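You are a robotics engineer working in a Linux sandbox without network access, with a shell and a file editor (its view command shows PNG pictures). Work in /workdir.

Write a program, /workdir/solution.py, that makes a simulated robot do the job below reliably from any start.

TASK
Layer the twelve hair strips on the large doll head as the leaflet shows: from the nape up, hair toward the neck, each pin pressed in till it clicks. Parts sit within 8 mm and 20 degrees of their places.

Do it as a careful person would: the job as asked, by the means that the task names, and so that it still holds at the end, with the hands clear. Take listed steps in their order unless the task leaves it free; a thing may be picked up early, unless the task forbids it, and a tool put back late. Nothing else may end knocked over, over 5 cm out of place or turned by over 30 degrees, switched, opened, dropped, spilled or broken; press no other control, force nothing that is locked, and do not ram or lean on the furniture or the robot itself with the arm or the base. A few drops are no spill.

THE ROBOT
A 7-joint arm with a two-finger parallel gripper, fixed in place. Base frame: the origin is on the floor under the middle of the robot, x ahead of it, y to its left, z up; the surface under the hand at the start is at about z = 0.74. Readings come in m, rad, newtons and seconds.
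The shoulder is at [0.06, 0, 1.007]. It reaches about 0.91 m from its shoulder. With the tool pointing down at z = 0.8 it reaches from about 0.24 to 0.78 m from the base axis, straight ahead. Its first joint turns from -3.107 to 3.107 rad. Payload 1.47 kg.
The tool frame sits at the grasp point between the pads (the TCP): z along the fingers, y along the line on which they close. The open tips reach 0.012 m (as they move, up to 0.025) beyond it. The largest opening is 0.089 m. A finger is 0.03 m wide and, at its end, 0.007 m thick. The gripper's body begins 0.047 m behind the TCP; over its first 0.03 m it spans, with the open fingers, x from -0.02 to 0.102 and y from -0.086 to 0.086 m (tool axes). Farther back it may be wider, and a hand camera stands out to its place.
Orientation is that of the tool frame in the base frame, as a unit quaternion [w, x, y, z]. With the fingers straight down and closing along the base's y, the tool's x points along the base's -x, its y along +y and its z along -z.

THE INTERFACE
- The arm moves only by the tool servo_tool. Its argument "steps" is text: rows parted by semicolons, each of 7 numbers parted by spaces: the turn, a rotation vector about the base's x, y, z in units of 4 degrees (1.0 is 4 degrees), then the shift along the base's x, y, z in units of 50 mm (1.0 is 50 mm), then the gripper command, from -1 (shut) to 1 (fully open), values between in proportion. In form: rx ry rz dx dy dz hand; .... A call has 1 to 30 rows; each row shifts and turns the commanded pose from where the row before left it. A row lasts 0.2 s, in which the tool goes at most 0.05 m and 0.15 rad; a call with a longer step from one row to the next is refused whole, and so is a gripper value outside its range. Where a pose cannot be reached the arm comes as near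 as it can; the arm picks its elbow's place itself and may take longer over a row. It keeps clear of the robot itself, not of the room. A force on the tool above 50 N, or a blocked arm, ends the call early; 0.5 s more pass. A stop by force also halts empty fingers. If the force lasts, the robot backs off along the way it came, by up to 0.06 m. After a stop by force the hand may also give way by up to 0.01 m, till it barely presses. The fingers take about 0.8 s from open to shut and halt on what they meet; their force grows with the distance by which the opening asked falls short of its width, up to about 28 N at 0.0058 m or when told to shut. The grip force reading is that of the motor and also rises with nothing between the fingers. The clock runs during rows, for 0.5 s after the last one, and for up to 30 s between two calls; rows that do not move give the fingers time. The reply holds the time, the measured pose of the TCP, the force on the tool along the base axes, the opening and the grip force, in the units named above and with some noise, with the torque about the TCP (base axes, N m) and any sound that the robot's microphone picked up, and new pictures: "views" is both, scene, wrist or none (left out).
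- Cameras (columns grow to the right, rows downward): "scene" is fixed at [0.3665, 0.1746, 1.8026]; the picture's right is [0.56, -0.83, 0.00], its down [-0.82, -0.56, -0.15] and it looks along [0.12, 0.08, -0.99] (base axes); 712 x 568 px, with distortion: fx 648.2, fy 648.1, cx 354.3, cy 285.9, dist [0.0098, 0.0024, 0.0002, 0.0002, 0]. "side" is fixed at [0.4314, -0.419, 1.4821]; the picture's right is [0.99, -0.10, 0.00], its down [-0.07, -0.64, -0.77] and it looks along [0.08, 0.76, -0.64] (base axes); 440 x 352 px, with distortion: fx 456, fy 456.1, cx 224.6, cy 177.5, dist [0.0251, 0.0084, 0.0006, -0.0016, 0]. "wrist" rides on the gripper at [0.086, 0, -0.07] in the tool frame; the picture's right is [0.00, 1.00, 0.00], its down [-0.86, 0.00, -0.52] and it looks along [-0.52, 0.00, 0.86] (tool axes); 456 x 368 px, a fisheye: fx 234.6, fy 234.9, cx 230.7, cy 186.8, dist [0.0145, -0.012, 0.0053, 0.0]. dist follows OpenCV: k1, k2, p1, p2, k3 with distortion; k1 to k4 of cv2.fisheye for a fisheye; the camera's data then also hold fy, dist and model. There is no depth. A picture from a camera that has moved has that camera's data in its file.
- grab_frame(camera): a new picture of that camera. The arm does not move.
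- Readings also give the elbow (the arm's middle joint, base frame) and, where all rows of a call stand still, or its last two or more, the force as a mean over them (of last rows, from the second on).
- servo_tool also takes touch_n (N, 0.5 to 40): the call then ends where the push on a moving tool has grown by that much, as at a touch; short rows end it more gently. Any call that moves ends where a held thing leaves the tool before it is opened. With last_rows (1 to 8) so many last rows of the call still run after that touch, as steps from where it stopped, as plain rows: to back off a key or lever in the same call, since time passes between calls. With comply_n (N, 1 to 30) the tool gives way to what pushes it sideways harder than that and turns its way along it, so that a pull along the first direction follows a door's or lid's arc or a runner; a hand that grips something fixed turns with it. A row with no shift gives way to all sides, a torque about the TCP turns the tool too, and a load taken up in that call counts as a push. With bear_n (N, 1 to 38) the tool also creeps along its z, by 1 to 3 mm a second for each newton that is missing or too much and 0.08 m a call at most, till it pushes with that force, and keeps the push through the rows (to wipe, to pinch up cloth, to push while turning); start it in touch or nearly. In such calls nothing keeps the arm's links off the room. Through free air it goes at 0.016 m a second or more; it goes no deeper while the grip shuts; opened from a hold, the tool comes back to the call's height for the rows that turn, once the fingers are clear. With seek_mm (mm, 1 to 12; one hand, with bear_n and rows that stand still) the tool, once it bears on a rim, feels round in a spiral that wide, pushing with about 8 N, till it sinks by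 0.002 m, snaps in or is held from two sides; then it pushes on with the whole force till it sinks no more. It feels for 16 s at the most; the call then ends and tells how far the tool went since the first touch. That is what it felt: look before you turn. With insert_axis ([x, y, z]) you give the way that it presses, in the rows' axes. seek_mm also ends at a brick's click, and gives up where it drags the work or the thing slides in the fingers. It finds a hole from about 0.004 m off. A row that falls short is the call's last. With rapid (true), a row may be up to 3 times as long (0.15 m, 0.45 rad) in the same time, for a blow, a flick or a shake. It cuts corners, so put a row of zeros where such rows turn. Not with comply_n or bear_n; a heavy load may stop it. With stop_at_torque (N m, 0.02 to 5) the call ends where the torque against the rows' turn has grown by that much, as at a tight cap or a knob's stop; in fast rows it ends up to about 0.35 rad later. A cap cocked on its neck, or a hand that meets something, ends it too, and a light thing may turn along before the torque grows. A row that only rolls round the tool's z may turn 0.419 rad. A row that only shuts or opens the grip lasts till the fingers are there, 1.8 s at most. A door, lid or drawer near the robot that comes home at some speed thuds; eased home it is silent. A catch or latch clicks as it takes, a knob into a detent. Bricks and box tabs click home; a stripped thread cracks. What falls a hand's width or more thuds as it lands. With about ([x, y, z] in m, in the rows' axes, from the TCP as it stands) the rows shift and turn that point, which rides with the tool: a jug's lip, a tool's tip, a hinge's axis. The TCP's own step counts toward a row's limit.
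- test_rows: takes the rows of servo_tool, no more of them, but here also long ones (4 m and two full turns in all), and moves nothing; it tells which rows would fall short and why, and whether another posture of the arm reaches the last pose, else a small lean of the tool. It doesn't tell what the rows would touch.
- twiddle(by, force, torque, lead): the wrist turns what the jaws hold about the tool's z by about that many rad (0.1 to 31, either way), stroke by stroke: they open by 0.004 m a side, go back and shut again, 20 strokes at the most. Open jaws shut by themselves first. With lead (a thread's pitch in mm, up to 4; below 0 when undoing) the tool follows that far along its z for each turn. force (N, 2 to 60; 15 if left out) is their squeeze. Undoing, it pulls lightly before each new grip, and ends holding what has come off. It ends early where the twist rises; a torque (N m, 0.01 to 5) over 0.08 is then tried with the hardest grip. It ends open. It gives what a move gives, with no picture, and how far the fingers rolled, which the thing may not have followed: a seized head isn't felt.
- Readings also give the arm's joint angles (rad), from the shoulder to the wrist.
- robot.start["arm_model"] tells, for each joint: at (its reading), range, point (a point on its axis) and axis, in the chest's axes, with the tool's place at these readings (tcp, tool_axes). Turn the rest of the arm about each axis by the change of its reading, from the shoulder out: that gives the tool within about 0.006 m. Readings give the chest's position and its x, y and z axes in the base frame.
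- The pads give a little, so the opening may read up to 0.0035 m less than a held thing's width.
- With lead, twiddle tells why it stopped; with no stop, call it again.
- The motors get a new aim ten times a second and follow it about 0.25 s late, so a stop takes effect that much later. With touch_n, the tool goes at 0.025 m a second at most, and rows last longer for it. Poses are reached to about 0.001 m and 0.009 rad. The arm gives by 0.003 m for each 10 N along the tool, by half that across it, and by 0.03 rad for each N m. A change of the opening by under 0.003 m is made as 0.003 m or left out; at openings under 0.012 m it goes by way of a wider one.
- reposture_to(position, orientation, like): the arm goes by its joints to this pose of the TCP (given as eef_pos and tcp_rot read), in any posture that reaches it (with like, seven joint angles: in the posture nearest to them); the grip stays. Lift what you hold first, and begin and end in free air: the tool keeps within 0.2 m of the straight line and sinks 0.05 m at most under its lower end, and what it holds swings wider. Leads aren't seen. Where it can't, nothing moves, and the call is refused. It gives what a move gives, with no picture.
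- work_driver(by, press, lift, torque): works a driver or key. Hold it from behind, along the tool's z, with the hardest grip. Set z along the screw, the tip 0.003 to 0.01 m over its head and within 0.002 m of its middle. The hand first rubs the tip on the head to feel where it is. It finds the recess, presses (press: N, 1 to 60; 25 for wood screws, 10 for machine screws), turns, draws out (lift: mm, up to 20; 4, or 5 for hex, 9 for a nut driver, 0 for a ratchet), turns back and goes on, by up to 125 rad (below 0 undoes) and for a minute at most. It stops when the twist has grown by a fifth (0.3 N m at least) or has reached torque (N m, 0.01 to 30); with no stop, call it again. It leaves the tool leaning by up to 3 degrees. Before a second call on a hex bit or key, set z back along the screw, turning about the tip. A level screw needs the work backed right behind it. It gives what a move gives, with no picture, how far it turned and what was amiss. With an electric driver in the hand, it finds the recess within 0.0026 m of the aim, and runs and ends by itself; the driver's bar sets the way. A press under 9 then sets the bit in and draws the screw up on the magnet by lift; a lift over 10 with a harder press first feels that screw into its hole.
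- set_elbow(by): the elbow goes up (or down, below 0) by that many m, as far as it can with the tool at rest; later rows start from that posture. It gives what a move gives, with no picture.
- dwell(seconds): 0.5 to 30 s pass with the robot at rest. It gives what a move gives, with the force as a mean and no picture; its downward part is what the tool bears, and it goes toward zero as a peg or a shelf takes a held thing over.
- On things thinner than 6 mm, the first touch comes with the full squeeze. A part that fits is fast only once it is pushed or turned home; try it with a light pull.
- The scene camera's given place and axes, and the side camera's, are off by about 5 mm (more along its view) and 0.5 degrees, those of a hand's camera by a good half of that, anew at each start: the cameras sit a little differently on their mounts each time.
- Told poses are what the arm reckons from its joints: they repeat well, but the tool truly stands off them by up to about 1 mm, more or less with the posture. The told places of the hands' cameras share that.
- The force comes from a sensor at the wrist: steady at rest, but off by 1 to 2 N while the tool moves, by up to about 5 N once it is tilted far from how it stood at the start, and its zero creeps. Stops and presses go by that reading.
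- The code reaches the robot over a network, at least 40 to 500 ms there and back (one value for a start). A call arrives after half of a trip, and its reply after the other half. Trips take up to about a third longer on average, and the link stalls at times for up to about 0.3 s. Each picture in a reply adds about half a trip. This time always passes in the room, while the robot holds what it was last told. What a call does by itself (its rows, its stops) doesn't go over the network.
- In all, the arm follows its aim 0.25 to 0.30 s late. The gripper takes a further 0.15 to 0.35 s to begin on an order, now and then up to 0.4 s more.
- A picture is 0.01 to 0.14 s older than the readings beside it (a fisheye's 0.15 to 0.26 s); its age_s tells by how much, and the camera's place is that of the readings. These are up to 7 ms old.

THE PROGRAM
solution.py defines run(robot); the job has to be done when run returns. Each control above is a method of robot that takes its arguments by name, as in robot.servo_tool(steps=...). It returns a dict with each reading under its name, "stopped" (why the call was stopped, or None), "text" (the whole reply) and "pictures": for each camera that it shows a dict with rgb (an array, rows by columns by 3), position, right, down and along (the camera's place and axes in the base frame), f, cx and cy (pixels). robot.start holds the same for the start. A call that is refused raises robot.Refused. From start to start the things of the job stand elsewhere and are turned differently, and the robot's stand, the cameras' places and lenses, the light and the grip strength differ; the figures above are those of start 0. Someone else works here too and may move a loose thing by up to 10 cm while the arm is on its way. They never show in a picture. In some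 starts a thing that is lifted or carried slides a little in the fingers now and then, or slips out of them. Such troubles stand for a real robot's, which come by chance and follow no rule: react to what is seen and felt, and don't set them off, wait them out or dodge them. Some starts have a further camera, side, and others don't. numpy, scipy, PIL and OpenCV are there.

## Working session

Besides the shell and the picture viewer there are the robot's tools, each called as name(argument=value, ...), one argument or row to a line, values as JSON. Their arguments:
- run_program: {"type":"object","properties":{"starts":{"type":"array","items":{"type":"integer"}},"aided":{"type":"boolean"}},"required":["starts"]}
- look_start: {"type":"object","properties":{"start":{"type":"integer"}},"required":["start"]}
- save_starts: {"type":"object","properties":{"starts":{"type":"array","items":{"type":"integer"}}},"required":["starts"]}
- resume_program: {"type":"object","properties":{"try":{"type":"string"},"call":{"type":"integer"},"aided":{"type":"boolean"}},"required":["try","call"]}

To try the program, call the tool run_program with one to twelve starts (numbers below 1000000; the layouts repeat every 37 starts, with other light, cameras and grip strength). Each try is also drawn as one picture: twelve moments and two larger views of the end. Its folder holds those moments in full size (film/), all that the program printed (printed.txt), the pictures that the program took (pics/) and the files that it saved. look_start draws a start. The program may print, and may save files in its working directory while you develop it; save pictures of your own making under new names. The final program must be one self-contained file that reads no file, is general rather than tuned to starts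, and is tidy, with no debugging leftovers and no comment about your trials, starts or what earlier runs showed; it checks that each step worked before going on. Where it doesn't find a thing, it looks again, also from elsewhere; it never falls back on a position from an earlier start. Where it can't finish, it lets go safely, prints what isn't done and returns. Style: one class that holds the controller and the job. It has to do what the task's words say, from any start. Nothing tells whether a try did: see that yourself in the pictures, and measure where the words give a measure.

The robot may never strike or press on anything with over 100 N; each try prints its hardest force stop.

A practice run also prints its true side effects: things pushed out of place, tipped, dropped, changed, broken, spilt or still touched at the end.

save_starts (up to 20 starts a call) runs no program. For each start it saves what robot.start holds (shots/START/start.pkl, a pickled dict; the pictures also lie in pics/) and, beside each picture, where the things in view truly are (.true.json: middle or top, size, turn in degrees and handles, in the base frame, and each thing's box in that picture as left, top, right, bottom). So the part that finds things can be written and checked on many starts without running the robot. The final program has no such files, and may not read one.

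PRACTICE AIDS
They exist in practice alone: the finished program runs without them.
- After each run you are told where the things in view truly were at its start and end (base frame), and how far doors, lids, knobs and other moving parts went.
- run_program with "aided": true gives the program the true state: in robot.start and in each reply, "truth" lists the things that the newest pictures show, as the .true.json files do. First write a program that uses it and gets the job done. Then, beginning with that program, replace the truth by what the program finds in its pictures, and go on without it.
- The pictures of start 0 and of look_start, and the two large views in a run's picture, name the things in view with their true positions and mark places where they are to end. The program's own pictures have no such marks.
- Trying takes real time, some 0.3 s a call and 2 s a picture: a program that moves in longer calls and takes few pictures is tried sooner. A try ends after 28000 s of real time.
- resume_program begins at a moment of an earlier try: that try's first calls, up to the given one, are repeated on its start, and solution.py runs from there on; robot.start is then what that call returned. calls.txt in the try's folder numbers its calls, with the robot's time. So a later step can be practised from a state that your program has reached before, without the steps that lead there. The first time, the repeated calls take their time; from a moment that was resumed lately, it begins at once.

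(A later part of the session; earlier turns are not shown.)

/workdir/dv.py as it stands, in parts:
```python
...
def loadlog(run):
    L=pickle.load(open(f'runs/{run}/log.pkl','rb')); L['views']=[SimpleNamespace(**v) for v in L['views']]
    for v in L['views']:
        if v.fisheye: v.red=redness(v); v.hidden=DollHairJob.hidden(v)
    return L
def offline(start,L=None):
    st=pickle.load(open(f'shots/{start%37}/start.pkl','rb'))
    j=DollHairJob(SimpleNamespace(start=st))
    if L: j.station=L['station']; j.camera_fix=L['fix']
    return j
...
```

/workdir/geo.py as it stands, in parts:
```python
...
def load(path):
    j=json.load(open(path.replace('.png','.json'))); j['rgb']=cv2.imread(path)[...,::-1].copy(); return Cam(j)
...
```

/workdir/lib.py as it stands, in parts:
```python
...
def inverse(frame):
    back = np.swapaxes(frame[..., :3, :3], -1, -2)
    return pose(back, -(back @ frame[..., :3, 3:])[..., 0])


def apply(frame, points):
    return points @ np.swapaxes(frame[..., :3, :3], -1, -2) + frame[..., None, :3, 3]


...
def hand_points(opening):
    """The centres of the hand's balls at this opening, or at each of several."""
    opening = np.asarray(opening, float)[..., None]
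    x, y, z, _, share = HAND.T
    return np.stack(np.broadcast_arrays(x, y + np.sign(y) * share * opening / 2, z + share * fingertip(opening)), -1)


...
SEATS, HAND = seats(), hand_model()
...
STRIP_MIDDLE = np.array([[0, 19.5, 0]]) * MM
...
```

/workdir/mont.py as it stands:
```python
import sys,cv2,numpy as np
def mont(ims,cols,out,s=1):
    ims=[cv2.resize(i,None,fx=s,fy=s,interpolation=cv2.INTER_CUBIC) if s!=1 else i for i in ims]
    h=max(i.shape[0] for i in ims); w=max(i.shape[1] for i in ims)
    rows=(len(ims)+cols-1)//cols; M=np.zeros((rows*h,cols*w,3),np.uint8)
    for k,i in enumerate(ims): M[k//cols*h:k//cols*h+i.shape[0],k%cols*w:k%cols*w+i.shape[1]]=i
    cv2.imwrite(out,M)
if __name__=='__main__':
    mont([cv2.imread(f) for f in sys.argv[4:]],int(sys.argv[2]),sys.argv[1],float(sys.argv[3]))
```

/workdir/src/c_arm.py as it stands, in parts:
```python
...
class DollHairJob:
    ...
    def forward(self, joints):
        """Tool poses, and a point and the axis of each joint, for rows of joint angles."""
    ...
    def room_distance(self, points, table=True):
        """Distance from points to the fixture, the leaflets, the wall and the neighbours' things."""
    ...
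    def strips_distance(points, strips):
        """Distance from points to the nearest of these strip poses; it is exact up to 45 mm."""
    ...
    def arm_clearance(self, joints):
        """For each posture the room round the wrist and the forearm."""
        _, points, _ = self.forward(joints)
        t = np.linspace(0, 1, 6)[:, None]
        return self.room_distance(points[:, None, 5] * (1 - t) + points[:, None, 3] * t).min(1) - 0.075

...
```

```bash
cd /workdir; grep -h "review" runs/013_start{11,28,24,36}/notes.txt | head -3; grep -c review runs/013_*/notes.txt; for s in 11 28 24 36; do echo == $s; sed '/review/q' runs/013_start$s/notes.txt | grep -v "in hand\| inspect 2 [0-4][0-9]\.\|grip pinning 18.0mm 1[78]\| touch \| press .*snap\|push down -[012]\|it sank and bears\| PIN \| seek \|station" | sed 's/mm//g; s/ put <.*t\([0-9]*\)>/ put t\1/' | cut -c1-110; done
```

```text
2063/1110 review [1.0, 0.0, 1.0, 1.0, 0.0, 1.0, 1.0, 1.0, 1.0, 1.0, 1.0, 1.0]
1736/994 review [1.0, 0.0, 1.0, 1.0, 0.0, 1.0, 1.0, 0.8, 1.0, 1.0, 1.0, 1.0]
1793/993 review [1.0, 0.0, 1.0, 1.0, 0.0, 1.0, 1.0, 1.0, 1.0, 1.0, 1.0, 1.0]
runs/013_start11/notes.txt:1
runs/013_start16/notes.txt:0
runs/013_start18/notes.txt:0
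runs/013_start20/notes.txt:0
runs/013_start24/notes.txt:1
runs/013_start28/notes.txt:1
runs/013_start36/notes.txt:1
runs/013_start4/notes.txt:0
== 11
37/26 search 12 0
244/130 CARRY at [-123, 43, 9] hair -41 tilt 5 fails 0 hand 4,3 cost 0.8 end skew 7
254/135 grip end 18.8 18.5
275/144 put t9 -0.1
439/239 CARRY at [199, 217, 11] hair -1 tilt 172 fails 0 hand 2,8 cost 20.6 length skew 0
460/247 grip length 46.0 45.1
476/254 put t114 2.1
492/263 CARRY at [187, 21, 12] hair -155 tilt 171 fails 0 hand -25,-2 cost 12.6 length skew 7
508/272 grip length 46.7 46.9
524/278    swing True [1.52, 0.61, -0.22, 1.44, -1.33, 0.99, 2.29] [1.962, 0.775, -0.894, 1.484, -0.89, 0.717,
531/282 put t92 4.3
548/293 CARRY at [164, 42, 11] hair -15 tilt 173 fails 0 hand -21,-1 cost 12.4 length skew 7
564/301 grip length 46.7 47.3
578/308 put t92 4.2
597/321 inspect 2 inf None <392.8 560.1 773.5 y-7 t92>
609/328 inspect 3 19.8 <424.5 544.4 751.0 y-24 t172> <392.8 560.1 773.5 y-7 t92>
609/328 PUSH at [134, 28, 11] hair -23 tilt 172 fails 0 hand 0,0 cost -1.3 z1 [12.0, 22.0]
641/342 pushed [-21.8 12.1 -0.5] [0.2 0.4 -0.8]
661/354 inspect 2 62.4 <406.3 553.4 751.3 y-14 t172> <409.2 552.8 751.0 y-24 t172>
669/360 inspect 3 49.4 <406.4 553.3 751.2 y-14 t172> <409.2 552.8 751.0 y-24 t172>
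669/360 CARRY at [143, 46, 11] hair -13 tilt 172 fails 0 hand -31,1 cost 12.5 length skew 7
682/366 grip length 47.2 47.3
693/369    swing True [1.53, 0.73, -0.22, 1.61, -1.29, 1.02, 2.38] [1.943, 0.888, -0.798, 1.646, -0.874, 0.742
702/375 put t84 4.5
722/388 inspect 2 inf None <393.3 575.2 770.2 y-3 t84>
731/392 inspect 3 38.0 <424.0 601.4 751.4 y-126 t172> <393.3 575.2 770.2 y-3 t84>
731/392 CARRY at [191, 29, 12] hair -125 tilt 172 fails 0 hand -20,-1 cost 12.4 length skew 7
754/402 grip length 46.7 46.9
771/408    swing True [1.51, 0.59, -0.21, 1.5, -1.37, 0.99, 2.34] [1.96, 0.757, -0.876, 1.529, -0.949, 0.714, 
778/413 put t92 4.0
801/428 CARRY at [154, 44, 12] hair 8 tilt 172 fails 0 hand -25,1 cost 12.4 length skew 7
814/435 grip length 46.7 47.3
830/441    swing True [1.54, 0.71, -0.22, 1.65, -1.29, 1.03, 2.4] [1.941, 0.853, -0.763, 1.693, -0.927, 0.757,
836/445 put t92 4.5
857/459 CARRY at [171, 38, 12] hair -125 tilt 170 fails 0 hand -17,-2 cost 12.1 length skew 7
874/468 grip length 46.7 46.9
889/472    swing True [1.51, 0.59, -0.21, 1.5, -1.37, 0.99, 2.34] [1.957, 0.757, -0.873, 1.527, -0.951, 0.717,
897/477 put t92 5.0
914/488 inspect 2 inf None <393.0 560.3 774.4 y2 t92>
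923/492 inspect 3 29.4 <431.5 561.3 751.4 y10 t172> <393.0 560.3 774.4 y2 t92>
923/492 CARRY at [151, 21, 12] hair 11 tilt 172 fails 0 hand -25,1 cost 13.3 length skew 7
947/497 grip length 46.7 46.9
964/504    swing True [1.53, 0.84, -0.22, 1.59, -1.27, 1.04, 2.36] [1.946, 1.021, -0.801, 1.63, -0.768, 0.728,
968/507 put t92 3.6
1042/555 PUSH at [96, 22, 4] hair 117 tilt 18 fails 0 hand -14,0 cost -1.3 z1 [28.0, -28.0]
1061/562 pushed [11.4 10.4 1.5] [-0.5 -1.2 2.9]
1084/578 CARRY at [178, -39, 4] hair 0 tilt 17 fails 0 hand -2,2 cost 0.2 end skew 0
1103/588 grip end 18.8 17.8
1115/594 put t9 -0.2
1208/649 CARRY at [100, 17, 4] hair 118 tilt 18 fails 0 hand -5,9 cost 2.9 end skew 7
1222/655 grip end 19.1 17.8
1236/663 put t9 0.6
1318/711 PUSH at [48, -92, 4] hair 171 tilt 18 fails 0 hand 0,0 cost -1.6 z15 [57.0, 57.0]
1340/721 pushed [-20.1 21.0 3.1] [-0.1 0.7 -0.2]
1366/737 PUSH at [50, -90, 4] hair 171 tilt 17 fails 0 hand 0,0 cost -1.5 z15 [60.0, 60.0]
1392/749 pushed [-18.9 19.6 2.6] [0.8 0.1 2.1]
1412/762 PUSH at [54, -88, 4] hair 171 tilt 17 fails 0 hand -28,-24 cost -1.8 z1 [70.0, 0.0]
1440/776 pushed [0.3 13.6 1.6] [-0.3 0.2 0.6]
1461/786 PUSH at [-68, -81, 4] hair 157 tilt 18 fails 0 hand -28,0 cost -1.7 z1 [-43.0, 12.0]
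1487/797 pushed [-11.7 -44.1 -0.6] [-0.5 0.5 -0.8]
1504/808 CARRY at [-112, -67, 4] hair 158 tilt 18 fails 0 hand 10,-16 cost 3.7 end skew 14
1521/816 grip end 19.6 19.2
1538/825 put t9 -0.1
1618/874 PUSH at [-43, 76, 4] hair -178 tilt 18 fails 0 hand -28,-12 cost -2.3 z1 [-70.0, -0.0]
1642/883 pushed [-0.1 -70.4 0.2] [0.2 0.0 0.2]
1662/897 CARRY at [-107, 65, 4] hair -170 tilt 17 fails 0 hand -17,-18 cost 6.5 end skew 14
1687/905 grip end 19.4 19.2
1709/913 put t9 0.1
1804/962 PUSH at [60, -86, 4] hair 175 tilt 17 fails 0 hand -14,-27 cost -2.0 z1 [72.0, 19.0]
1833/977 pushed [-2.3 14.7 2.4] [-0.5 0.1 -0.4]
1853/989 CARRY at [66, -83, 4] hair 179 tilt 18 fails 0 hand -5,-1 cost 1.0 end skew 0
1862/993 grip end 18.8 17.8
1873/998 put t9 -0.2
1955/1046 CARRY at [147, -188, 11] hair 114 tilt 2 fails 0 hand 29,-4 cost 1.9 end skew 7
1973/1055 grip end 19.6 17.8
1989/1064 put t9 -0.1
2063/1110 review [1.0, 0.0, 1.0, 1.0, 0.0, 1.0, 1.0, 1.0, 1.0, 1.0, 1.0, 1.0]
== 28
37/27 search 12 0
437/268 CARRY at [102, 7, 4] hair -86 tilt 18 fails 0 hand 65,0 cost 2.6 end skew 0
453/277 pick blocked [0.7 -0.7 -4.3] [-0.1 0.3 0.7]
469/287 CARRY at [102, 7, 4] hair -86 tilt 18 fails 1 hand 65,0 cost 3.6 end skew 0
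490/300 pick blocked [1.2 -0.8 -3.3] [0.5 -0.5 1.0]
508/313 CARRY at [133, 98, 7] hair 169 tilt 46 fails 0 hand 14,1 cost 3.8 length skew 0
520/319 grip length 46.0 46.4
538/328 put t9 -0.3
640/389 PUSH at [62, 88, 4] hair -148 tilt 18 fails 0 hand -14,0 cost -2.4 z1 [120.0, -0.0]
655/395 pushed [7.9 6.6 0.2] [-0.2 0.5 0.5]
672/405 CARRY at [102, 7, 4] hair -86 tilt 18 fails 2 hand 65,-1 cost 3.5 end skew 0
691/417 pick blocked [0.4 0.4 -4.6] [1.2 -0.5 2.4]
719/434 PUSH at [-56, 85, 11] hair 160 tilt 172 fails 0 hand -28,0 cost -2.9 z1 [-87.0, -23.0]
741/442 pushed [-46.1 -78.6 -0.3] [0.0 0.6 0.2]
767/457 PUSH at [66, 88, 4] hair -149 tilt 18 fails 0 hand -14,0 cost -2.3 z1 [120.0, -0.0]
783/463 pushed [8.5 7.7 0.3] [0.0 0.6 0.4]
810/478 PUSH at [-2, -94, 4] hair 9 tilt 17 fails 0 hand -28,-24 cost -2.5 z1 [120.0, -0.0]
838/491 pushed [83.7 83.7 0.2] [-70.0 0.5 0.4]
926/542 CARRY at [-76, 144, 15] hair 91 tilt 6 fails 0 hand 2,-1 cost 2.6 length skew 0
938/548 grip length 46.0 46.0
957/559 put t9 0.6
1032/607 CARRY at [-130, 75, 11] hair 103 tilt 172 fails 0 hand 0,-2 cost 22.0 hair skew 0
1055/616 grip hair 28.0 27.6
1070/624 put t122 0.4
1089/637 CARRY at [175, -60, 12] hair 89 tilt 171 fails 0 hand -4,1 cost 18.4 length skew 7
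1114/642 grip length 46.2 47.1
1130/651 put t114 -0.3
1153/667 CARRY at [191, -65, 11] hair -146 tilt 172 fails 0 hand -27,-2 cost 12.1 length skew 7
1163/672 grip length 47.2 47.1
1177/679 put t84 10.8
1196/691 inspect 2 inf None <630.0 368.9 776.5 y-105 t84>
1204/695 inspect 3 inf None <630.0 368.9 776.5 y-105 t84>
1241/721 search 3 9
1261/731 CARRY at [236, -34, 13] hair 82 tilt 91 fails 0 hand -16,10 cost 3.1 length skew 0
1273/737 grip length 46.0 47.7
1292/748 put t13 0.2
1377/799 PUSH at [71, 87, 4] hair -149 tilt 18 fails 0 hand -14,-14 cost -2.0 z1 [120.0, -0.0]
1396/806 pushed [7.5 7.9 -0.3] [0.5 0.5 -0.2]
1425/824 PUSH at [102, 7, 4] hair -86 tilt 18 fails 3 hand -14,14 cost -1.1 z1 [28.0, 48.0]
1447/833 pushed [-4.7 19.0 1.1] [0.5 0.7 0.0]
1466/845 CARRY at [108, 15, 4] hair -87 tilt 18 fails 0 hand 57,1 cost 2.0 end skew 0
1482/853 grip end 18.0 18.1
1502/862 put t9 -0.7
1598/918 PUSH at [78, 85, 4] hair -155 tilt 18 fails 0 hand -14,0 cost -1.9 z1 [115.0, -0.0]
1621/928 pushed [8.1 9.0 0.5] [0.4 0.7 -0.4]
1642/938 CARRY at [83, 84, 4] hair -157 tilt 17 fails 0 hand 10,-15 cost 4.9 end skew 14
1653/944 grip end 19.6 18.8
1666/950 put t9 -0.0
1736/994 review [1.0, 0.0, 1.0, 1.0, 0.0, 1.0, 1.0, 0.8, 1.0, 1.0, 1.0, 1.0]
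== 24
14/5    swing True [-0.67, -0.65, 1.44, 2.71, -0.73, -0.64, 1.14] [1.023, -0.08, -0.115, 2.443, -2.489, 0.166,
50/31 search 12 0
389/227 CARRY at [120, 1, 4] hair -48 tilt 18 fails 0 hand -3,-2 cost 2.5 hair skew 0
406/235 grip hair 27.2 26.4
414/239 put t9 0.3
474/271    swing True [1.29, 0.43, -0.05, 1.54, -0.49, 1.29, 0.73] [1.712, 0.487, -0.593, 1.559, -0.244, 1.222
508/294 CARRY at [-49, -208, 4] hair -15 tilt 18 fails 0 hand -40,-1 cost 0.7 end skew 0
525/303 grip end 18.8 18.0
542/314 put t5 -0.3
626/364 CARRY at [113, 82, 4] hair -57 tilt 18 fails 0 hand -27,1 cost 2.5 hair skew 0
644/374 grip hair 26.6 26.4
671/386 put t18 0.3
756/438 CARRY at [191, -9, 4] hair 71 tilt 18 fails 0 hand -5,-6 cost 1.5 end skew 7
767/443 grip end 19.1 18.0
777/449 put t9 -0.0
883/500 PUSH at [19, -100, 10] hair -149 tilt 58 fails 0 hand -28,-24 cost -3.5 z1 [116.0, 31.0]
920/516 pushed [59.6 0.1 0.4] [-0.2 -10.0 0.0]
940/531 inspect 2 inf None <523.3 481.3 750.1 y-5 t58>
948/537 inspect 3 inf None <523.3 481.3 750.1 y-5 t58>
980/556 search 3 9
1003/565 PUSH at [26, -104, 11] hair -161 tilt 66 fails 0 hand -14,0 cost -2.1 z15 [74.0, 43.0]
1022/573 pushed [2.7 12.5 -0.2] [-0.3 0.0 -0.4]
1045/587 PUSH at [191, 67, 11] hair -172 tilt 173 fails 0 hand -14,27 cost -3.8 z1 [-95.0, -0.0]
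1063/593 push down 1.0
1070/595 pushed [-66.8 -67.7 0.1] [-0.1 0.5 -0.7]
1097/609 CARRY at [113, 73, 11] hair 131 tilt 172 fails 0 hand -6,-0 cost 20.0 length skew 7
1123/619 grip length 46.3 46.8
1139/627 put t107 12.3
1161/642 inspect 2 inf None <546.2 550.3 785.3 y113 t107>
1171/647 inspect 3 inf None <546.2 550.3 785.3 y113 t107>
1212/672 search 3 9
1236/681 PUSH at [35, -98, 11] hair -164 tilt 72 fails 0 hand -14,14 cost -2.8 z1 [82.0, 22.0]
1249/684 push down 5.6
1276/698 PUSH at [-72, -67, 4] hair 176 tilt 17 fails 0 hand -28,-24 cost -3.2 z1 [-43.0, -12.0]
1302/709 pushed [-23.3 -38.9 1.0] [-0.5 0.2 -0.3]
1321/722 CARRY at [-116, -71, 4] hair 162 tilt 18 fails 0 hand 3,-14 cost 4.0 end skew 14
1338/730 grip end 19.8 18.4
1354/740 put t9 0.9
1378/755 CARRY at [137, -65, 4] hair 84 tilt 18 fails 0 hand 18,-0 cost 0.6 end skew 0
1393/761 grip end 18.4 18.0
1411/770 put t9 -0.5
1497/822 CARRY at [212, 17, 4] hair 95 tilt 18 fails 0 hand 2,-16 cost 3.4 end skew 14
1510/828 grip end 19.8 18.7
1524/836 put t9 0.2
1544/849 CARRY at [137, -60, 4] hair 86 tilt 18 fails 0 hand 18,-0 cost 0.1 end skew 0
1562/858 grip end 18.4 18.0
1581/866 put t9 -0.5
1684/930 CARRY at [35, -98, 11] hair -165 tilt 78 fails 0 hand 41,-5 cost 8.4 length skew 0
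1698/936 grip length 46.0 46.4
1716/945 put t54 0.2
1793/993 review [1.0, 0.0, 1.0, 1.0, 0.0, 1.0, 1.0, 1.0, 1.0, 1.0, 1.0, 1.0]
== 36
28/21 search 12 0
400/248 PUSH at [80, -58, 4] hair 37 tilt 18 fails 0 hand -14,0 cost -1.9 z1 [69.0, 40.0]
420/254 pushed [19.6 78.0 -0.4] [0.1 0.7 -0.8]
505/314 CARRY at [196, 200, 5] hair 79 tilt 19 fails 0 hand 26,-4 cost 3.0 hair skew 0
520/322 grip hair 26.6 26.4
535/329 put t9 0.6
615/381 PUSH at [77, 88, 8] hair 102 tilt 46 fails 0 hand -14,0 cost -2.6 z1 [63.0, -17.0]
635/388 pushed [55.9 31.5 0.5] [-0.1 0.2 -0.7]
653/402 CARRY at [127, 90, 9] hair 115 tilt 48 fails 0 hand 11,-12 cost 6.0 length skew 7
666/409 grip length 47.0 48.1
680/417 put t14 0.0
761/473 PUSH at [-92, -71, 4] hair -174 tilt 18 fails 0 hand -28,-12 cost -1.5 z1 [-24.0, -6.0]
777/479 push down 6.3
800/494 PUSH at [-53, 84, 4] hair -162 tilt 17 fails 0 hand -28,-12 cost -2.1 z1 [-60.0, -0.0]
818/502 pushed [-42.5 -42.7 -0.1] [0.8 0.8 -0.2]
836/513 CARRY at [-110, 80, 4] hair -161 tilt 17 fails 0 hand -5,9 cost 4.4 hair skew 7
850/520 grip hair 27.7 27.2
869/531 put t9 0.2
945/582 inspect 2 53.2 <560.7 211.5 754.4 y45 t7> <561.5 212.2 753.6 y45 t5>
951/586 inspect 3 55.8 <560.8 211.6 754.4 y45 t6> <561.5 212.2 753.6 y45 t5>
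951/586 CARRY at [37, -144, 15] hair -90 tilt 6 fails 0 hand 2,2 cost 2.9 length skew 0
962/592 grip length 46.0 46.4
975/599 put t9 0.6
1048/647 CARRY at [-92, -71, 4] hair -173 tilt 18 fails 0 hand 40,-9 cost 5.5 end skew 14
1060/653 grip end 20.4 18.8
1081/663 put t9 -0.1
1142/708 review [1.0, 0.0, 1.0, 1.0, 0.0, 1.0, 1.0, 1.0, 1.0, 1.0, 1.0, 1.0]
```

```bash
cd /workdir && cat > ev.sh <<'EOF'
#!/bin/bash
# ev.sh RUN [from] [n] : condensed events
awk -F/ -v t=${2:-0} '$1>=t' runs/$1/notes.txt | grep -v "in hand\| inspect 2 [0-4][0-9]\.\|grip pinning 18.0mm 1[78]\| touch \| press .*snap\|push down -[012]\|it sank and bears\| PIN \| seek \|station\|swing True\| put .* t[0-9]>" | sed 's/mm//g; s/ put <.*t\([0-9]*\)>/ put t\1/; s/(the readings are from.*//; s/the commanded pose is now the measured one//; s/ fails 0//; s/ skew 0//' | awk '/ grip /{if ($4-$5<2 && $5-$4<2) next} {print}' | cut -c1-110 | head -${3:-60}
EOF
for s in 4 20; do echo == $s; ./ev.sh 013_start$s 0 36; done; for s in 16 18; do echo == $s; ./ev.sh 013_start$s 0 62; done
```

```text
== 4
36/23 search 12 0
362/211 CARRY at [91, 43, 4] hair 80 tilt 18 hand 55,6 cost 2.3 end skew 7
484/281 PUSH at [-125, -130, 4] hair 126 tilt 18 hand 0,-14 cost -2.1 z1 [27.0, -101.0]
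502/287 pushed [6.6 -2.8 0.8] [0.1 -0.4 0.9]
525/304 CARRY at [-91, 189, 8] hair -131 tilt 46 hand 29,5 cost 3.6 length skew 7
560/319 put t13 0.1
576/331 CARRY at [151, -56, 4] hair -5 tilt 18 hand -18,-1 cost 0.1 end
685/394 inspect 2 124.0 <223.1 306.5 741.2 y122 t15> <219.6 306.4 740.6 y120 t12>
693/400 inspect 3 119.0 <222.3 307.5 743.1 y121 t16> <219.6 306.4 740.6 y120 t12>
701/405 inspect 4 135.8 <221.6 308.1 742.2 y120 t13> <219.6 306.4 740.6 y120 t12>
737/426 search 5 7
817/468 PUSH at [20, -186, 8] hair 156 tilt 52 hand 0,0 cost -2.6 z15 [-10.0, -39.0]
844/479 pushed [15.2 -25.1 1.4] [-0.3 0.9 2.1]
864/491 CARRY at [11, -217, 11] hair 171 tilt 172 hand -21,-1 cost 12.4 length skew 7
896/506 put t92 -0.0
918/521 CARRY at [161, -64, 12] hair -17 tilt 171 hand -26,-2 cost 11.7 length skew 7
943/533 put t84 0.4
963/547 CARRY at [160, -84, 12] hair -24 tilt 169 hand -31,-3 cost 11.7 length skew 7
992/561 put t77 -0.2
1012/572 CARRY at [165, -45, 4] hair -7 tilt 18 hand -10,-1 cost 0.2 end
1127/634 PUSH at [-124, -133, 4] hair 127 tilt 17 hand 14,-14 cost -2.1 z1 [26.0, -97.0]
1147/641 pushed [8.9 -5.5 0.4] [-0.2 0.0 0.4]
1174/659 inspect 2 119.2 <221.5 307.5 743.8 y120 t17> <220.8 305.5 740.8 y123 t13>
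1179/662 inspect 3 129.4 <224.4 306.7 740.7 y123 t12> <220.8 305.5 740.8 y123 t13>
1188/668 inspect 4 127.4 <222.0 307.1 742.8 y122 t14> <220.8 305.5 740.8 y123 t13>
1230/695 search 3 9
1251/703 PUSH at [-45, -82, 4] hair 148 tilt 17 hand -14,0 cost -2.7 z1 [-90.0, 0.0]
1275/711 pushed [-64.9 -64.4 -0.2] [0.2 0.1 0.2]
1357/760 PUSH at [-123, -136, 4] hair 126 tilt 18 hand 0,-14 cost -2.2 z1 [-0.0, -120.0]
1381/770 pushed [7.4 -6.6 1.2] [0.2 0.5 0.2]
1402/784 inspect 2 110.2 <221.4 307.8 740.8 y121 t12> <219.4 306.2 740.6 y120 t12>
1411/789 inspect 3 126.7 <221.7 308.4 742.2 y118 t13> <219.4 306.2 740.6 y120 t12>
1419/794 inspect 4 105.7 <221.8 307.8 743.4 y120 t16> <219.4 306.2 740.6 y120 t12>
1459/820 search 1 10
1478/828 CARRY at [-120, -141, 6] hair 132 tilt 24 hand 37,20 cost 6.0 end skew 28
1614/904 search 1 11
== 20
44/23 search 12 0
354/178 inspect 2 108.1 <586.7 267.9 743.0 y-29 t15> <587.2 267.3 740.0 y-33 t8>
363/182 inspect 3 121.7 <586.4 268.3 741.1 y-31 t13> <587.2 267.3 740.0 y-33 t8>
370/186 inspect 4 111.7 <587.1 267.8 743.3 y-29 t16> <587.2 267.3 740.0 y-33 t8>
414/209 search 7 4
511/256 inspect 2 108.9 <586.7 266.6 740.5 y-28 t11> <587.7 266.1 740.9 y-33 t12>
517/260 inspect 3 119.0 <587.5 268.0 740.9 y-26 t12> <587.7 266.1 740.9 y-33 t12>
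526/264 inspect 4 112.7 <587.1 267.8 743.4 y-29 t16> <587.7 266.1 740.9 y-33 t12>
564/285 search 7 5
666/331 PUSH at [10, -194, 4] hair -8 tilt 18 hand -14,27 cost -2.1 z1 [-82.0, -22.0]
694/343 pushed [-5.4 -10.8 1.4] [0.3 -0.5 1.3]
720/355 PUSH at [63, -78, 4] hair -131 tilt 18 hand -14,0 cost -2.7 z1 [58.0, 16.0]
738/361 pushed [5.6 9.8 0.5] [-0.1 -0.2 0.0]
752/369 inspect 2 108.9 <586.5 267.8 743.1 y-28 t15> <587.0 267.6 740.1 y-32 t9>
761/373 inspect 3 118.9 <586.5 268.2 740.9 y-31 t13> <587.0 267.6 740.1 y-32 t9>
771/379 inspect 4 109.1 <586.9 267.7 743.3 y-29 t16> <587.0 267.6 740.1 y-32 t9>
808/398 search 6 6
836/407 CARRY at [68, -77, 4] hair -131 tilt 18 hand 55,-14 cost 5.8 end skew 28
852/413    STOP stopped in row 1: the held thing left the tool; the coanded pose is now the measured one [0.3 
852/413 grip end 21.7 0.0
878/425 PUSH at [3, -196, 4] hair -8 tilt 17 hand 14,-14 cost -1.8 z1 [-78.0, -45.0]
909/435 pushed [-3.1 -15.6 1.3] [0.3 -0.4 1.4]
998/478 inspect 2 111.4 <586.9 267.6 743.4 y-29 t16> <587.9 267.7 739.8 y-34 t8>
1008/482 inspect 3 120.1 <586.5 268.1 741.0 y-31 t13> <587.9 267.7 739.8 y-34 t8>
1018/488 inspect 4 108.9 <587.0 267.6 743.4 y-29 t16> <587.9 267.7 739.8 y-34 t8>
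1059/512 search 5 7
1077/520 CARRY at [-85, 76, 4] hair 21 tilt 18 hand 10,-14 cost 5.1 end skew 14
1098/529    STOP the held thing left the tool; the coanded pose is now the measured one [0.1 0.0 0.5] 0.0
1098/529    swing False [1.12, 0.08, 0.01, 1.83, -0.16, 1.07, -2.37] [1.176, 0.075, -0.058, 1.852, -0.138, 1.0
1098/529    go failed [0.436, 0.432, 0.801] [0.315, 0.47, 1.018] [1.176, 0.075, -0.058, 1.852, -0.138, 1.07, -
1136/548 search 5 7
1232/593 PUSH at [4, 91, 7] hair 149 tilt 48 hand -28,12 cost -4.1 z1 [111.0, -30.0]
1258/600 pushed [98.7 57.7 -0.4] [-0.3 0.6 1.0]
1279/611 inspect 2 inf None <334.5 432.0 747.4 y-78 t48>
1286/615 inspect 3 inf None <334.5 432.0 747.4 y-78 t48>
1328/637 search 4 8
== 16
42/28 search 12 0
193/110 CARRY at [197, -13, 4] hair -103 tilt 17 hand 25,4 cost 0.9 end skew 7
311/179 inspect 2 314.6 <468.8 183.3 762.4 y-169 t130> <475.8 176.1 749.6 y133 t4>
319/185 inspect 3 323.3 <445.6 191.7 743.4 y133 t17> <475.8 176.1 749.6 y133 t4>
327/189 inspect 4 265.6 <445.5 191.6 743.4 y133 t17> <475.8 176.1 749.6 y133 t4>
370/221 search 7 3
397/233 CARRY at [-108, -80, 4] hair -1 tilt 17 hand -6,-3 cost 0.9 end
632/370 CARRY at [-128, -170, 4] hair -134 tilt 17 hand -9,3 cost 2.3 hair
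740/436 CARRY at [60, -76, 4] hair -178 tilt 17 hand -5,-3 cost 0.4 end
849/502 PUSH at [-37, -80, 4] hair 5 tilt 17 hand -28,0 cost -2.5 z1 [120.0, -0.0]
872/509 pushed [84.5 83.6 0.2] [-0.7 40.0 0.4]
895/521 PUSH at [61, -51, 4] hair 19 tilt 17 hand -14,0 cost -6.4 z1 [95.0, 55.0]
915/527 pushed [27.6 0.1 0.1] [-0.4 0.2 0.5]
1004/582 PUSH at [198, -193, 4] hair -160 tilt 17 hand 0,-28 cost -4.5 z15 [-106.0, -28.0]
1028/590 pushed [-56.8 -95.6 -1.2] [-0.4 0.1 0.5]
1066/614    STOP stopped in row 1: the held thing left the tool; the coanded pose is now the measured one [-0.
1112/644 search 1 9
1135/653 CARRY at [145, -277, 11] hair -148 tilt 172 hand -21,-1 cost 12.5 length skew 7
1169/670 put t92 -1.0
1190/683 inspect 2 inf None <572.8 471.4 767.9 y115 t92>
1198/687 inspect 3 25.1 <577.6 503.3 750.3 y91 t173> <572.8 471.4 767.9 y115 t92>
1198/687 CARRY at [206, 48, 11] hair 136 tilt 173 hand -31,1 cost 13.3 length skew 7
1230/700 put t84 -0.3
1253/716 CARRY at [194, -47, 12] hair -130 tilt 171 hand -27,-2 cost 12.1 length skew 7
1281/730 put t84 -0.4
1393/801 search 0 10
1448/836 search 0 10
1494/865 search 0 10
1540/895 search 0 10
1586/924 search 0 10
1638/957 search 0 10
1681/985 search 0 10
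1734/1019 search 2 10
1764/1032 PUSH at [-44, 93, 7] hair 157 tilt 46 hand -28,12 cost -2.5 z1 [-75.0, 0.0]
1786/1042 push down 0.6
1792/1044 pushed [-53.1 -53.3 0.1] [-0.4 -0.2 0.6]
1815/1062 inspect 2 inf None <332.6 321.0 746.7 y-69 t46>
1827/1069 inspect 3 149.9 <348.2 285.3 751.3 y-142 t39> <332.6 321.0 746.7 y-69 t46>
1837/1074 inspect 4 145.1 <348.0 285.5 751.2 y-142 t38> <332.6 321.0 746.7 y-69 t46>
1878/1100 search 0 10
1928/1131 search 0 10
1972/1157 search 0 10
2020/1188 search 0 10
2070/1221 search 2 10
2088/1230 inspect 2 93.1 <330.1 298.2 746.4 y-31 t37> <328.9 299.0 746.6 y-34 t44>
2096/1233 inspect 3 165.1 <336.8 282.1 755.4 y45 t147> <328.9 299.0 746.6 y-34 t44>
2107/1239 inspect 4 inf None <328.9 299.0 746.6 y-34 t44>
2115/1244 inspect 5 inf None <328.9 299.0 746.6 y-34 t44>
2126/1251 inspect 6 inf None <328.9 299.0 746.6 y-34 t44>
2170/1281 search 1 10
2196/1291 inspect 2 inf None <435.7 235.8 803.7 y54 t64>
2197/1292    go failed [0.537, 0.177, 0.823] [0.357, 0.192, 0.806] [0.564, 0.099, 0.08, 3.103, 0.119, -0.757, 
2204/1297 inspect 3 inf None <435.7 235.8 803.7 y54 t64>
2244/1324 search 0 10
2291/1357 search 1 10
2306/1365 inspect 2 259.0 <350.8 284.6 758.6 y14 t158> <353.1 290.6 759.1 y7 t169>
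2312/1369 inspect 3 251.8 <352.4 286.2 757.4 y14 t169> <353.1 290.6 759.1 y7 t169>
2321/1374 inspect 4 271.1 <329.2 295.8 746.1 y116 t32> <353.1 290.6 759.1 y7 t169>
2360/1399 search 0 10
2402/1423 search 0 10
2449/1449 search 0 10
2492/1474 search 0 10
== 18
41/26 search 12 0
342/176 CARRY at [-115, 133, 7] hair 72 tilt 47 hand 13,1 cost 4.2 length
404/208 CARRY at [134, -16, 4] hair 3 tilt 18 hand -3,0 cost 0.2 end
526/277 CARRY at [81, -59, 4] hair -48 tilt 18 hand -26,-0 cost 0.5 end
645/344 inspect 2 inf None <484.7 284.9 753.5 y10 t165>
658/352 inspect 3 inf None <484.7 284.9 753.5 y10 t165>
695/374 search 5 6
727/386 PUSH at [-87, 77, 7] hair -31 tilt 47 hand -28,12 cost -1.3 z2 [-60.0, -0.0]
751/397 push down -3.0
755/399 pushed [-25.4 -0.3 -0.1] [-0.9 0.3 0.0]
770/408 CARRY at [-97, 58, 4] hair 5 tilt 18 hand -20,-0 cost 4.5 end
808/427 put t10 -0.5
889/473 PUSH at [14, 92, 7] hair 144 tilt 48 hand -28,24 cost -1.1 z2 [105.0, 0.0]
905/478 push down -3.7
909/480 pushed [38.7 0.2 1.9] [-0.7 0.1 1.3]
933/493 CARRY at [180, 40, 4] hair 129 tilt 18 hand 18,-14 cost 3.2 end skew 14
1056/562 PUSH at [181, -87, 7] hair -104 tilt 46 hand 14,-14 cost -5.3 z2 [-77.0, 21.0]
1076/568 push down -3.6
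1082/570 pushed [-77.7 19.8 0.6] [-0.7 -0.9 1.8]
1102/583 CARRY at [106, -61, 11] hair -121 tilt 173 hand 0,0 cost 18.3 length skew 7
1148/604 put t114 2.4
1172/619 PUSH at [178, 37, 11] hair -133 tilt 173 hand 0,-28 cost -4.3 z2 [-60.0, -104.0]
1194/627 push down 0.5
1198/629 pushed [-16.3 -28.6 -0.1] [-2.2 -1.4 1.4]
1228/646 CARRY at [31, 81, 4] hair 129 tilt 18 hand 55,4 cost 4.9 hair skew 7
1379/731 PUSH at [162, 20, 11] hair -152 tilt 173 hand 0,-28 cost -2.7 z2 [-60.0, -104.0]
1406/739 pushed [-50.1 -87.0 2.7] [-2.3 -1.3 0.3]
1429/749 inspect 2 54.1 <717.7 201.4 751.0 y61 t173> <737.1 204.7 751.0 y118 t173>
1436/752 inspect 3 47.0 <718.1 201.0 750.9 y62 t173> <737.1 204.7 751.0 y118 t173>
1436/752 CARRY at [108, -45, 11] hair 152 tilt 173 hand 1,-0 cost 21.2 end
1473/769 put t122 1.0
1493/782 CARRY at [-81, 205, 11] hair 149 tilt 173 hand -21,1 cost 14.8 length skew 7
1543/802 put t92 1.3
1568/817 CARRY at [120, -37, 11] hair 33 tilt 173 hand -8,-0 cost 18.7 length skew 7
1606/831 put t107 2.4
1635/850 CARRY at [135, -40, 11] hair -177 tilt 173 hand -23,1 cost 12.6 length skew 7
1675/870 put t92 0.9
1707/884 CARRY at [115, -33, 11] hair 20 tilt 172 hand -22,-1 cost 12.7 length skew 7
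1736/895 put t92 0.4
1753/906 PUSH at [141, -41, 11] hair 141 tilt 173 hand 0,-14 cost -1.3 z2 [-39.0, -39.0]
1780/914 pushed [-35.6 -34.6 0.3] [-2.0 -1.6 0.5]
1808/928 CARRY at [115, -65, 11] hair 90 tilt 173 hand -7,-0 cost 19.9 length skew 7
1849/945 put t106 1.9
1866/957 inspect 2 inf None <744.4 185.2 775.2 y97 t106>
1875/961 inspect 3 inf None <744.4 185.2 775.2 y97 t106>
1930/996 search 3 9
1956/1004 PUSH at [141, -6, 11] hair 174 tilt 173 hand 0,-14 cost -1.8 z2 [-35.0, -61.0]
1976/1010 push down 0.0
1982/1012 pushed [-34.2 -61.6 0.1] [-1.3 -0.7 2.6]
2006/1026 CARRY at [119, -43, 11] hair 92 tilt 173 hand 0,-0 cost 20.2 length skew 7
2044/1040 put t152 -0.0
2066/1053 CARRY at [-102, 215, 11] hair -22 tilt 173 hand -22,-0 cost 13.2 length skew 7
2103/1067 put t92 2.4
2116/1076 inspect 2 inf None <745.9 186.5 772.1 y85 t92>
2124/1080 inspect 3 30.1 <754.5 218.6 751.0 y56 t173> <745.9 186.5 772.1 y85 t92>
2124/1080 PUSH at [144, -28, 11] hair 146 tilt 173 hand 0,-14 cost -1.6 z2 [-39.0, -39.0]
2146/1089 push down 0.1
2151/1091 pushed [-39.2 -39.9 0.1] [-1.8 -0.9 2.0]
2180/1104 CARRY at [121, -52, 11] hair 86 tilt 173 hand 0,-0 cost 20.2 length skew 7
2222/1120 put t152 -0.7
2251/1132 CARRY at [185, -50, 11] hair -143 tilt 173 hand -30,-1 cost 13.1 length skew 7
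2287/1149 put t84 2.1
```

```bash
cd /workdir && cat > t31.py <<'EOF'
from dv import *
import re
def parts(j,tool,op,seated):
    P=apply(tool,hand_points(op)); strips=[j.station@SEATS[k] for k in seated]
    d=np.minimum(j.room_distance(P),j.strips_distance(P,strips))-HAND[:,3]
    out=[]
    for m in (HAND[:,3]==0,HAND[:,3]>0):
        k=np.flatnonzero(m)[d[m].argmin()]; out.append(((HAND[k,:4]*1e3).round().astype(int).tolist(),round(float(d[k])*1e3,1),(apply(inverse(j.station),P[k:k+1])[0]*1e3).round().tolist()))
    return out
for run,calls,op in [('013_start11',(279,280,305,306),0.047),('013_start28',(275,276,277,299,416),0.028),('013_start24',(624,625),0.047)]:
    L=loadlog(run); j=offline(int(run.split('start')[1]),L); full={int(l.split()[0]):l for l in open(f'runs/{run}/full.txt')}
    for c in calls:
        l=full[c]; a=re.findall(r'\[[^\]]*\]',l); q=np.array(eval(a[1])); p=np.array([float(x) for x in a[0][1:-1].split()])
        T=j.forward(q[None])[0][0]; T[:3,3]=p; st=[s for s in L['states'] if s['call']<=c][-1]
        print(run,c,a[0],a[2],l[-22:-1],*parts(j,T,op,st['seated']),'arm %.0f'%(j.arm_clearance(q[None])[0]*1e3))
lay=pickle.load(open('lay.pkl','rb'))
print({s:[(apply(inverse(l['station'])@f,STRIP_MIDDLE)[0,:2]*1e3).round().astype(int).tolist() for f in l['strips'] if f[2,2]<-0.5] for s,l in (lay.items() if isinstance(lay,dict) else enumerate(lay)) if any(f[2,2]<-0.5 for f in l['strips'])})
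EOF
OMP_NUM_THREADS=1 python t31.py
```

```text
013_start11 279 [0.3744 0.5743 0.8148] [ 0.6  0.4 -0.5] .6  0.4 -0.5] 0.0469  ([-15, -7, 0, 0], 50.5, [194.0, 64.0, 51.0]) ([-6, -29, -61, 17], 40.6, [216.0, 117.0, 83.0]) arm 132
013_start11 280 [0.3745 0.5744 0.7949] [ 0.6  0.  -0.4] .6  0.  -0.4] 0.0469  ([-15, -7, 0, 0], 30.8, [194.0, 65.0, 31.0]) ([-6, -29, -61, 17], 31.6, [215.0, 118.0, 63.0]) arm 116
013_start11 305 [0.3746 0.5597 0.8051] [ 0.4 -0.3 -0.4] .4 -0.3 -0.4] 0.0473  ([-15, -7, 0, 0], 41.0, [180.0, 64.0, 41.0]) ([-6, -29, -61, 17], 41.0, [201.0, 117.0, 73.0]) arm 126
013_start11 306 [0.3746 0.5595 0.7946] [ 0.8 -0.2 -0.6] .8 -0.2 -0.6] 0.0469  ([-15, -7, 0, 0], 30.4, [180.0, 64.0, 30.0]) ([-6, -29, -61, 17], 31.1, [200.0, 118.0, 62.0]) arm 113
013_start28 275 [0.4911 0.3691 0.7859] [-0.3  0.4  0.5] .3  0.4  0.5] 0.0279  ([-15, -7, 0, 0], 22.0, [120.0, 51.0, 22.0]) ([-6, -29, -61, 17], 25.5, [138.0, 104.0, 56.0]) arm 113
013_start28 276 [0.5063 0.3558 0.7766] [-0.1  0.4  1.1]  changed by as much a ([-15, -7, 0, 0], 12.6, [121.0, 31.0, 13.0]) ([-36, 0, -108, 20], 11.3, [91.0, 158.0, 50.0]) arm 103
013_start28 277 [0.5075 0.3559 0.7763] [-0.1  0.3  0.7]  changed by as much a ([-15, -7, 0, 0], 12.1, [122.0, 31.0, 12.0]) ([-36, 0, -108, 20], 11.5, [92.0, 157.0, 51.0]) arm 104
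013_start28 299 [0.5072 0.3557 0.7767] [-0.1  0.2  0.8]  changed by as much a ([-15, -7, 0, 0], 12.8, [122.0, 30.0, 13.0]) ([-36, 0, -108, 20], 11.1, [92.0, 158.0, 50.0]) arm 105
013_start28 416 [0.5055 0.3561 0.7765] [0.3 0.5 1.6]  changed by as much a ([-15, 7, 0, 0], 12.2, [80.0, 29.0, 12.0]) ([-36, 0, -108, 20], 12.2, [91.0, 159.0, 51.0]) arm 105
013_start24 624 [0.5088 0.6151 1.0252] [-0.3  0.2 -0.2] .3  0.2 -0.2] 0.0468  ([-15, 7, 0, 0], 140.9, [215.0, 18.0, 259.0]) ([-6, 29, -61, 17], 144.1, [221.0, -19.0, 313.0]) arm 236
013_start24 625 [0.5654 0.537  0.8091] [-0.6 -0.3 -0.4] .6 -0.3 -0.4] 0.0468  ([-15, -7, 0, 0], 44.8, [149.0, -42.0, 45.0]) ([-36, 0, -108, 20], 43.0, [121.0, -170.0, 80.0]) arm 111
{8: [[-29, -208]], 11: [[198, 216]], 19: [[-10, -217]], 24: [[191, 67]], 28: [[-55, 86]]}
```

```bash
cd /workdir; ls; wc -l src/*; cat mk.sh; cat ed.py; cat ev.sh
```

```text
base.py
body.py
crop.py
dv.py
ed.py
ev.sh
fit0.pkl
fit1.pkl
geo.py
he1.pkl
heads.pkl
lay.pkl
lay.py
lib.py
mk.sh
ml.py
mont.py
o1.txt
o2.txt
pics
res0.pkl
res1.pkl
runs
shots
solution.py
src
start0
t1.py
t10.py
t11.py
t12.py
t13.py
t14.py
t15.py
t16.py
t17.py
t18.py
t19.py
t2.py
t20.py
t21.py
t22.py
t23.py
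t24.py
t25.py
t26.py
t27.py
t28.py
t29.py
t3.py
t30.py
t31.py
t4.py
t5.py
t6.py
t7.py
t8.py
t9.py
v
  223 src/a_head.py
  180 src/b_strip.py
  276 src/c_arm.py
  142 src/d_station.py
   43 src/dev.py
  194 src/e_strips.py
  190 src/f_plan.py
  115 src/g_hand.py
   83 src/h_job.py
   11 src/x1.py
   20 src/x2.py
   25 src/x3.py
   34 src/x4.py
   19 src/x5.py
    9 src/x6.py
 1564 total
#!/bin/bash
cd /workdir; cat src/[a-y]_*.py > lib.py; cat lib.py "$@" > solution.py
import glob
def sub(a,b):
    hits=[f for f in sorted(glob.glob('src/[a-h]_*.py'))+['src/dev.py'] if a in open(f).read()]
    assert len(hits)==1,(a,hits); s=open(hits[0]).read(); assert s.count(a)==1,(a,s.count(a)); open(hits[0],'w').write(s.replace(a,b))
def between(a,z,b):
    "replace from a up to (not including) z; z=None: to the end of the file"
    hits=[f for f in sorted(glob.glob('src/[a-h]_*.py'))+['src/dev.py'] if a in open(f).read()]
    assert len(hits)==1,(a,hits); s=open(hits[0]).read(); assert s.count(a)==1,a
    i=s.index(a); j=len(s) if z is None else s.index(z,i); open(hits[0],'w').write(s[:i]+b+s[j:])
#!/bin/bash
# ev.sh RUN [from] [n] : condensed events
awk -F/ -v t=${2:-0} '$1>=t' runs/$1/notes.txt | grep -v "in hand\| inspect 2 [0-4][0-9]\.\|grip pinning 18.0mm 1[78]\| touch \| press .*snap\|push down -[012]\|it sank and bears\| PIN \| seek \|station\|swing True\| put .* t[0-9]>" | sed 's/mm//g; s/ put <.*t\([0-9]*\)>/ put t\1/; s/(the readings are from.*//; s/the commanded pose is now the measured one//; s/ fails 0//; s/ skew 0//' | awk '/ grip /{if ($4-$5<2 && $5-$4<2) next} {print}' | cut -c1-110 | head -${3:-60}
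```

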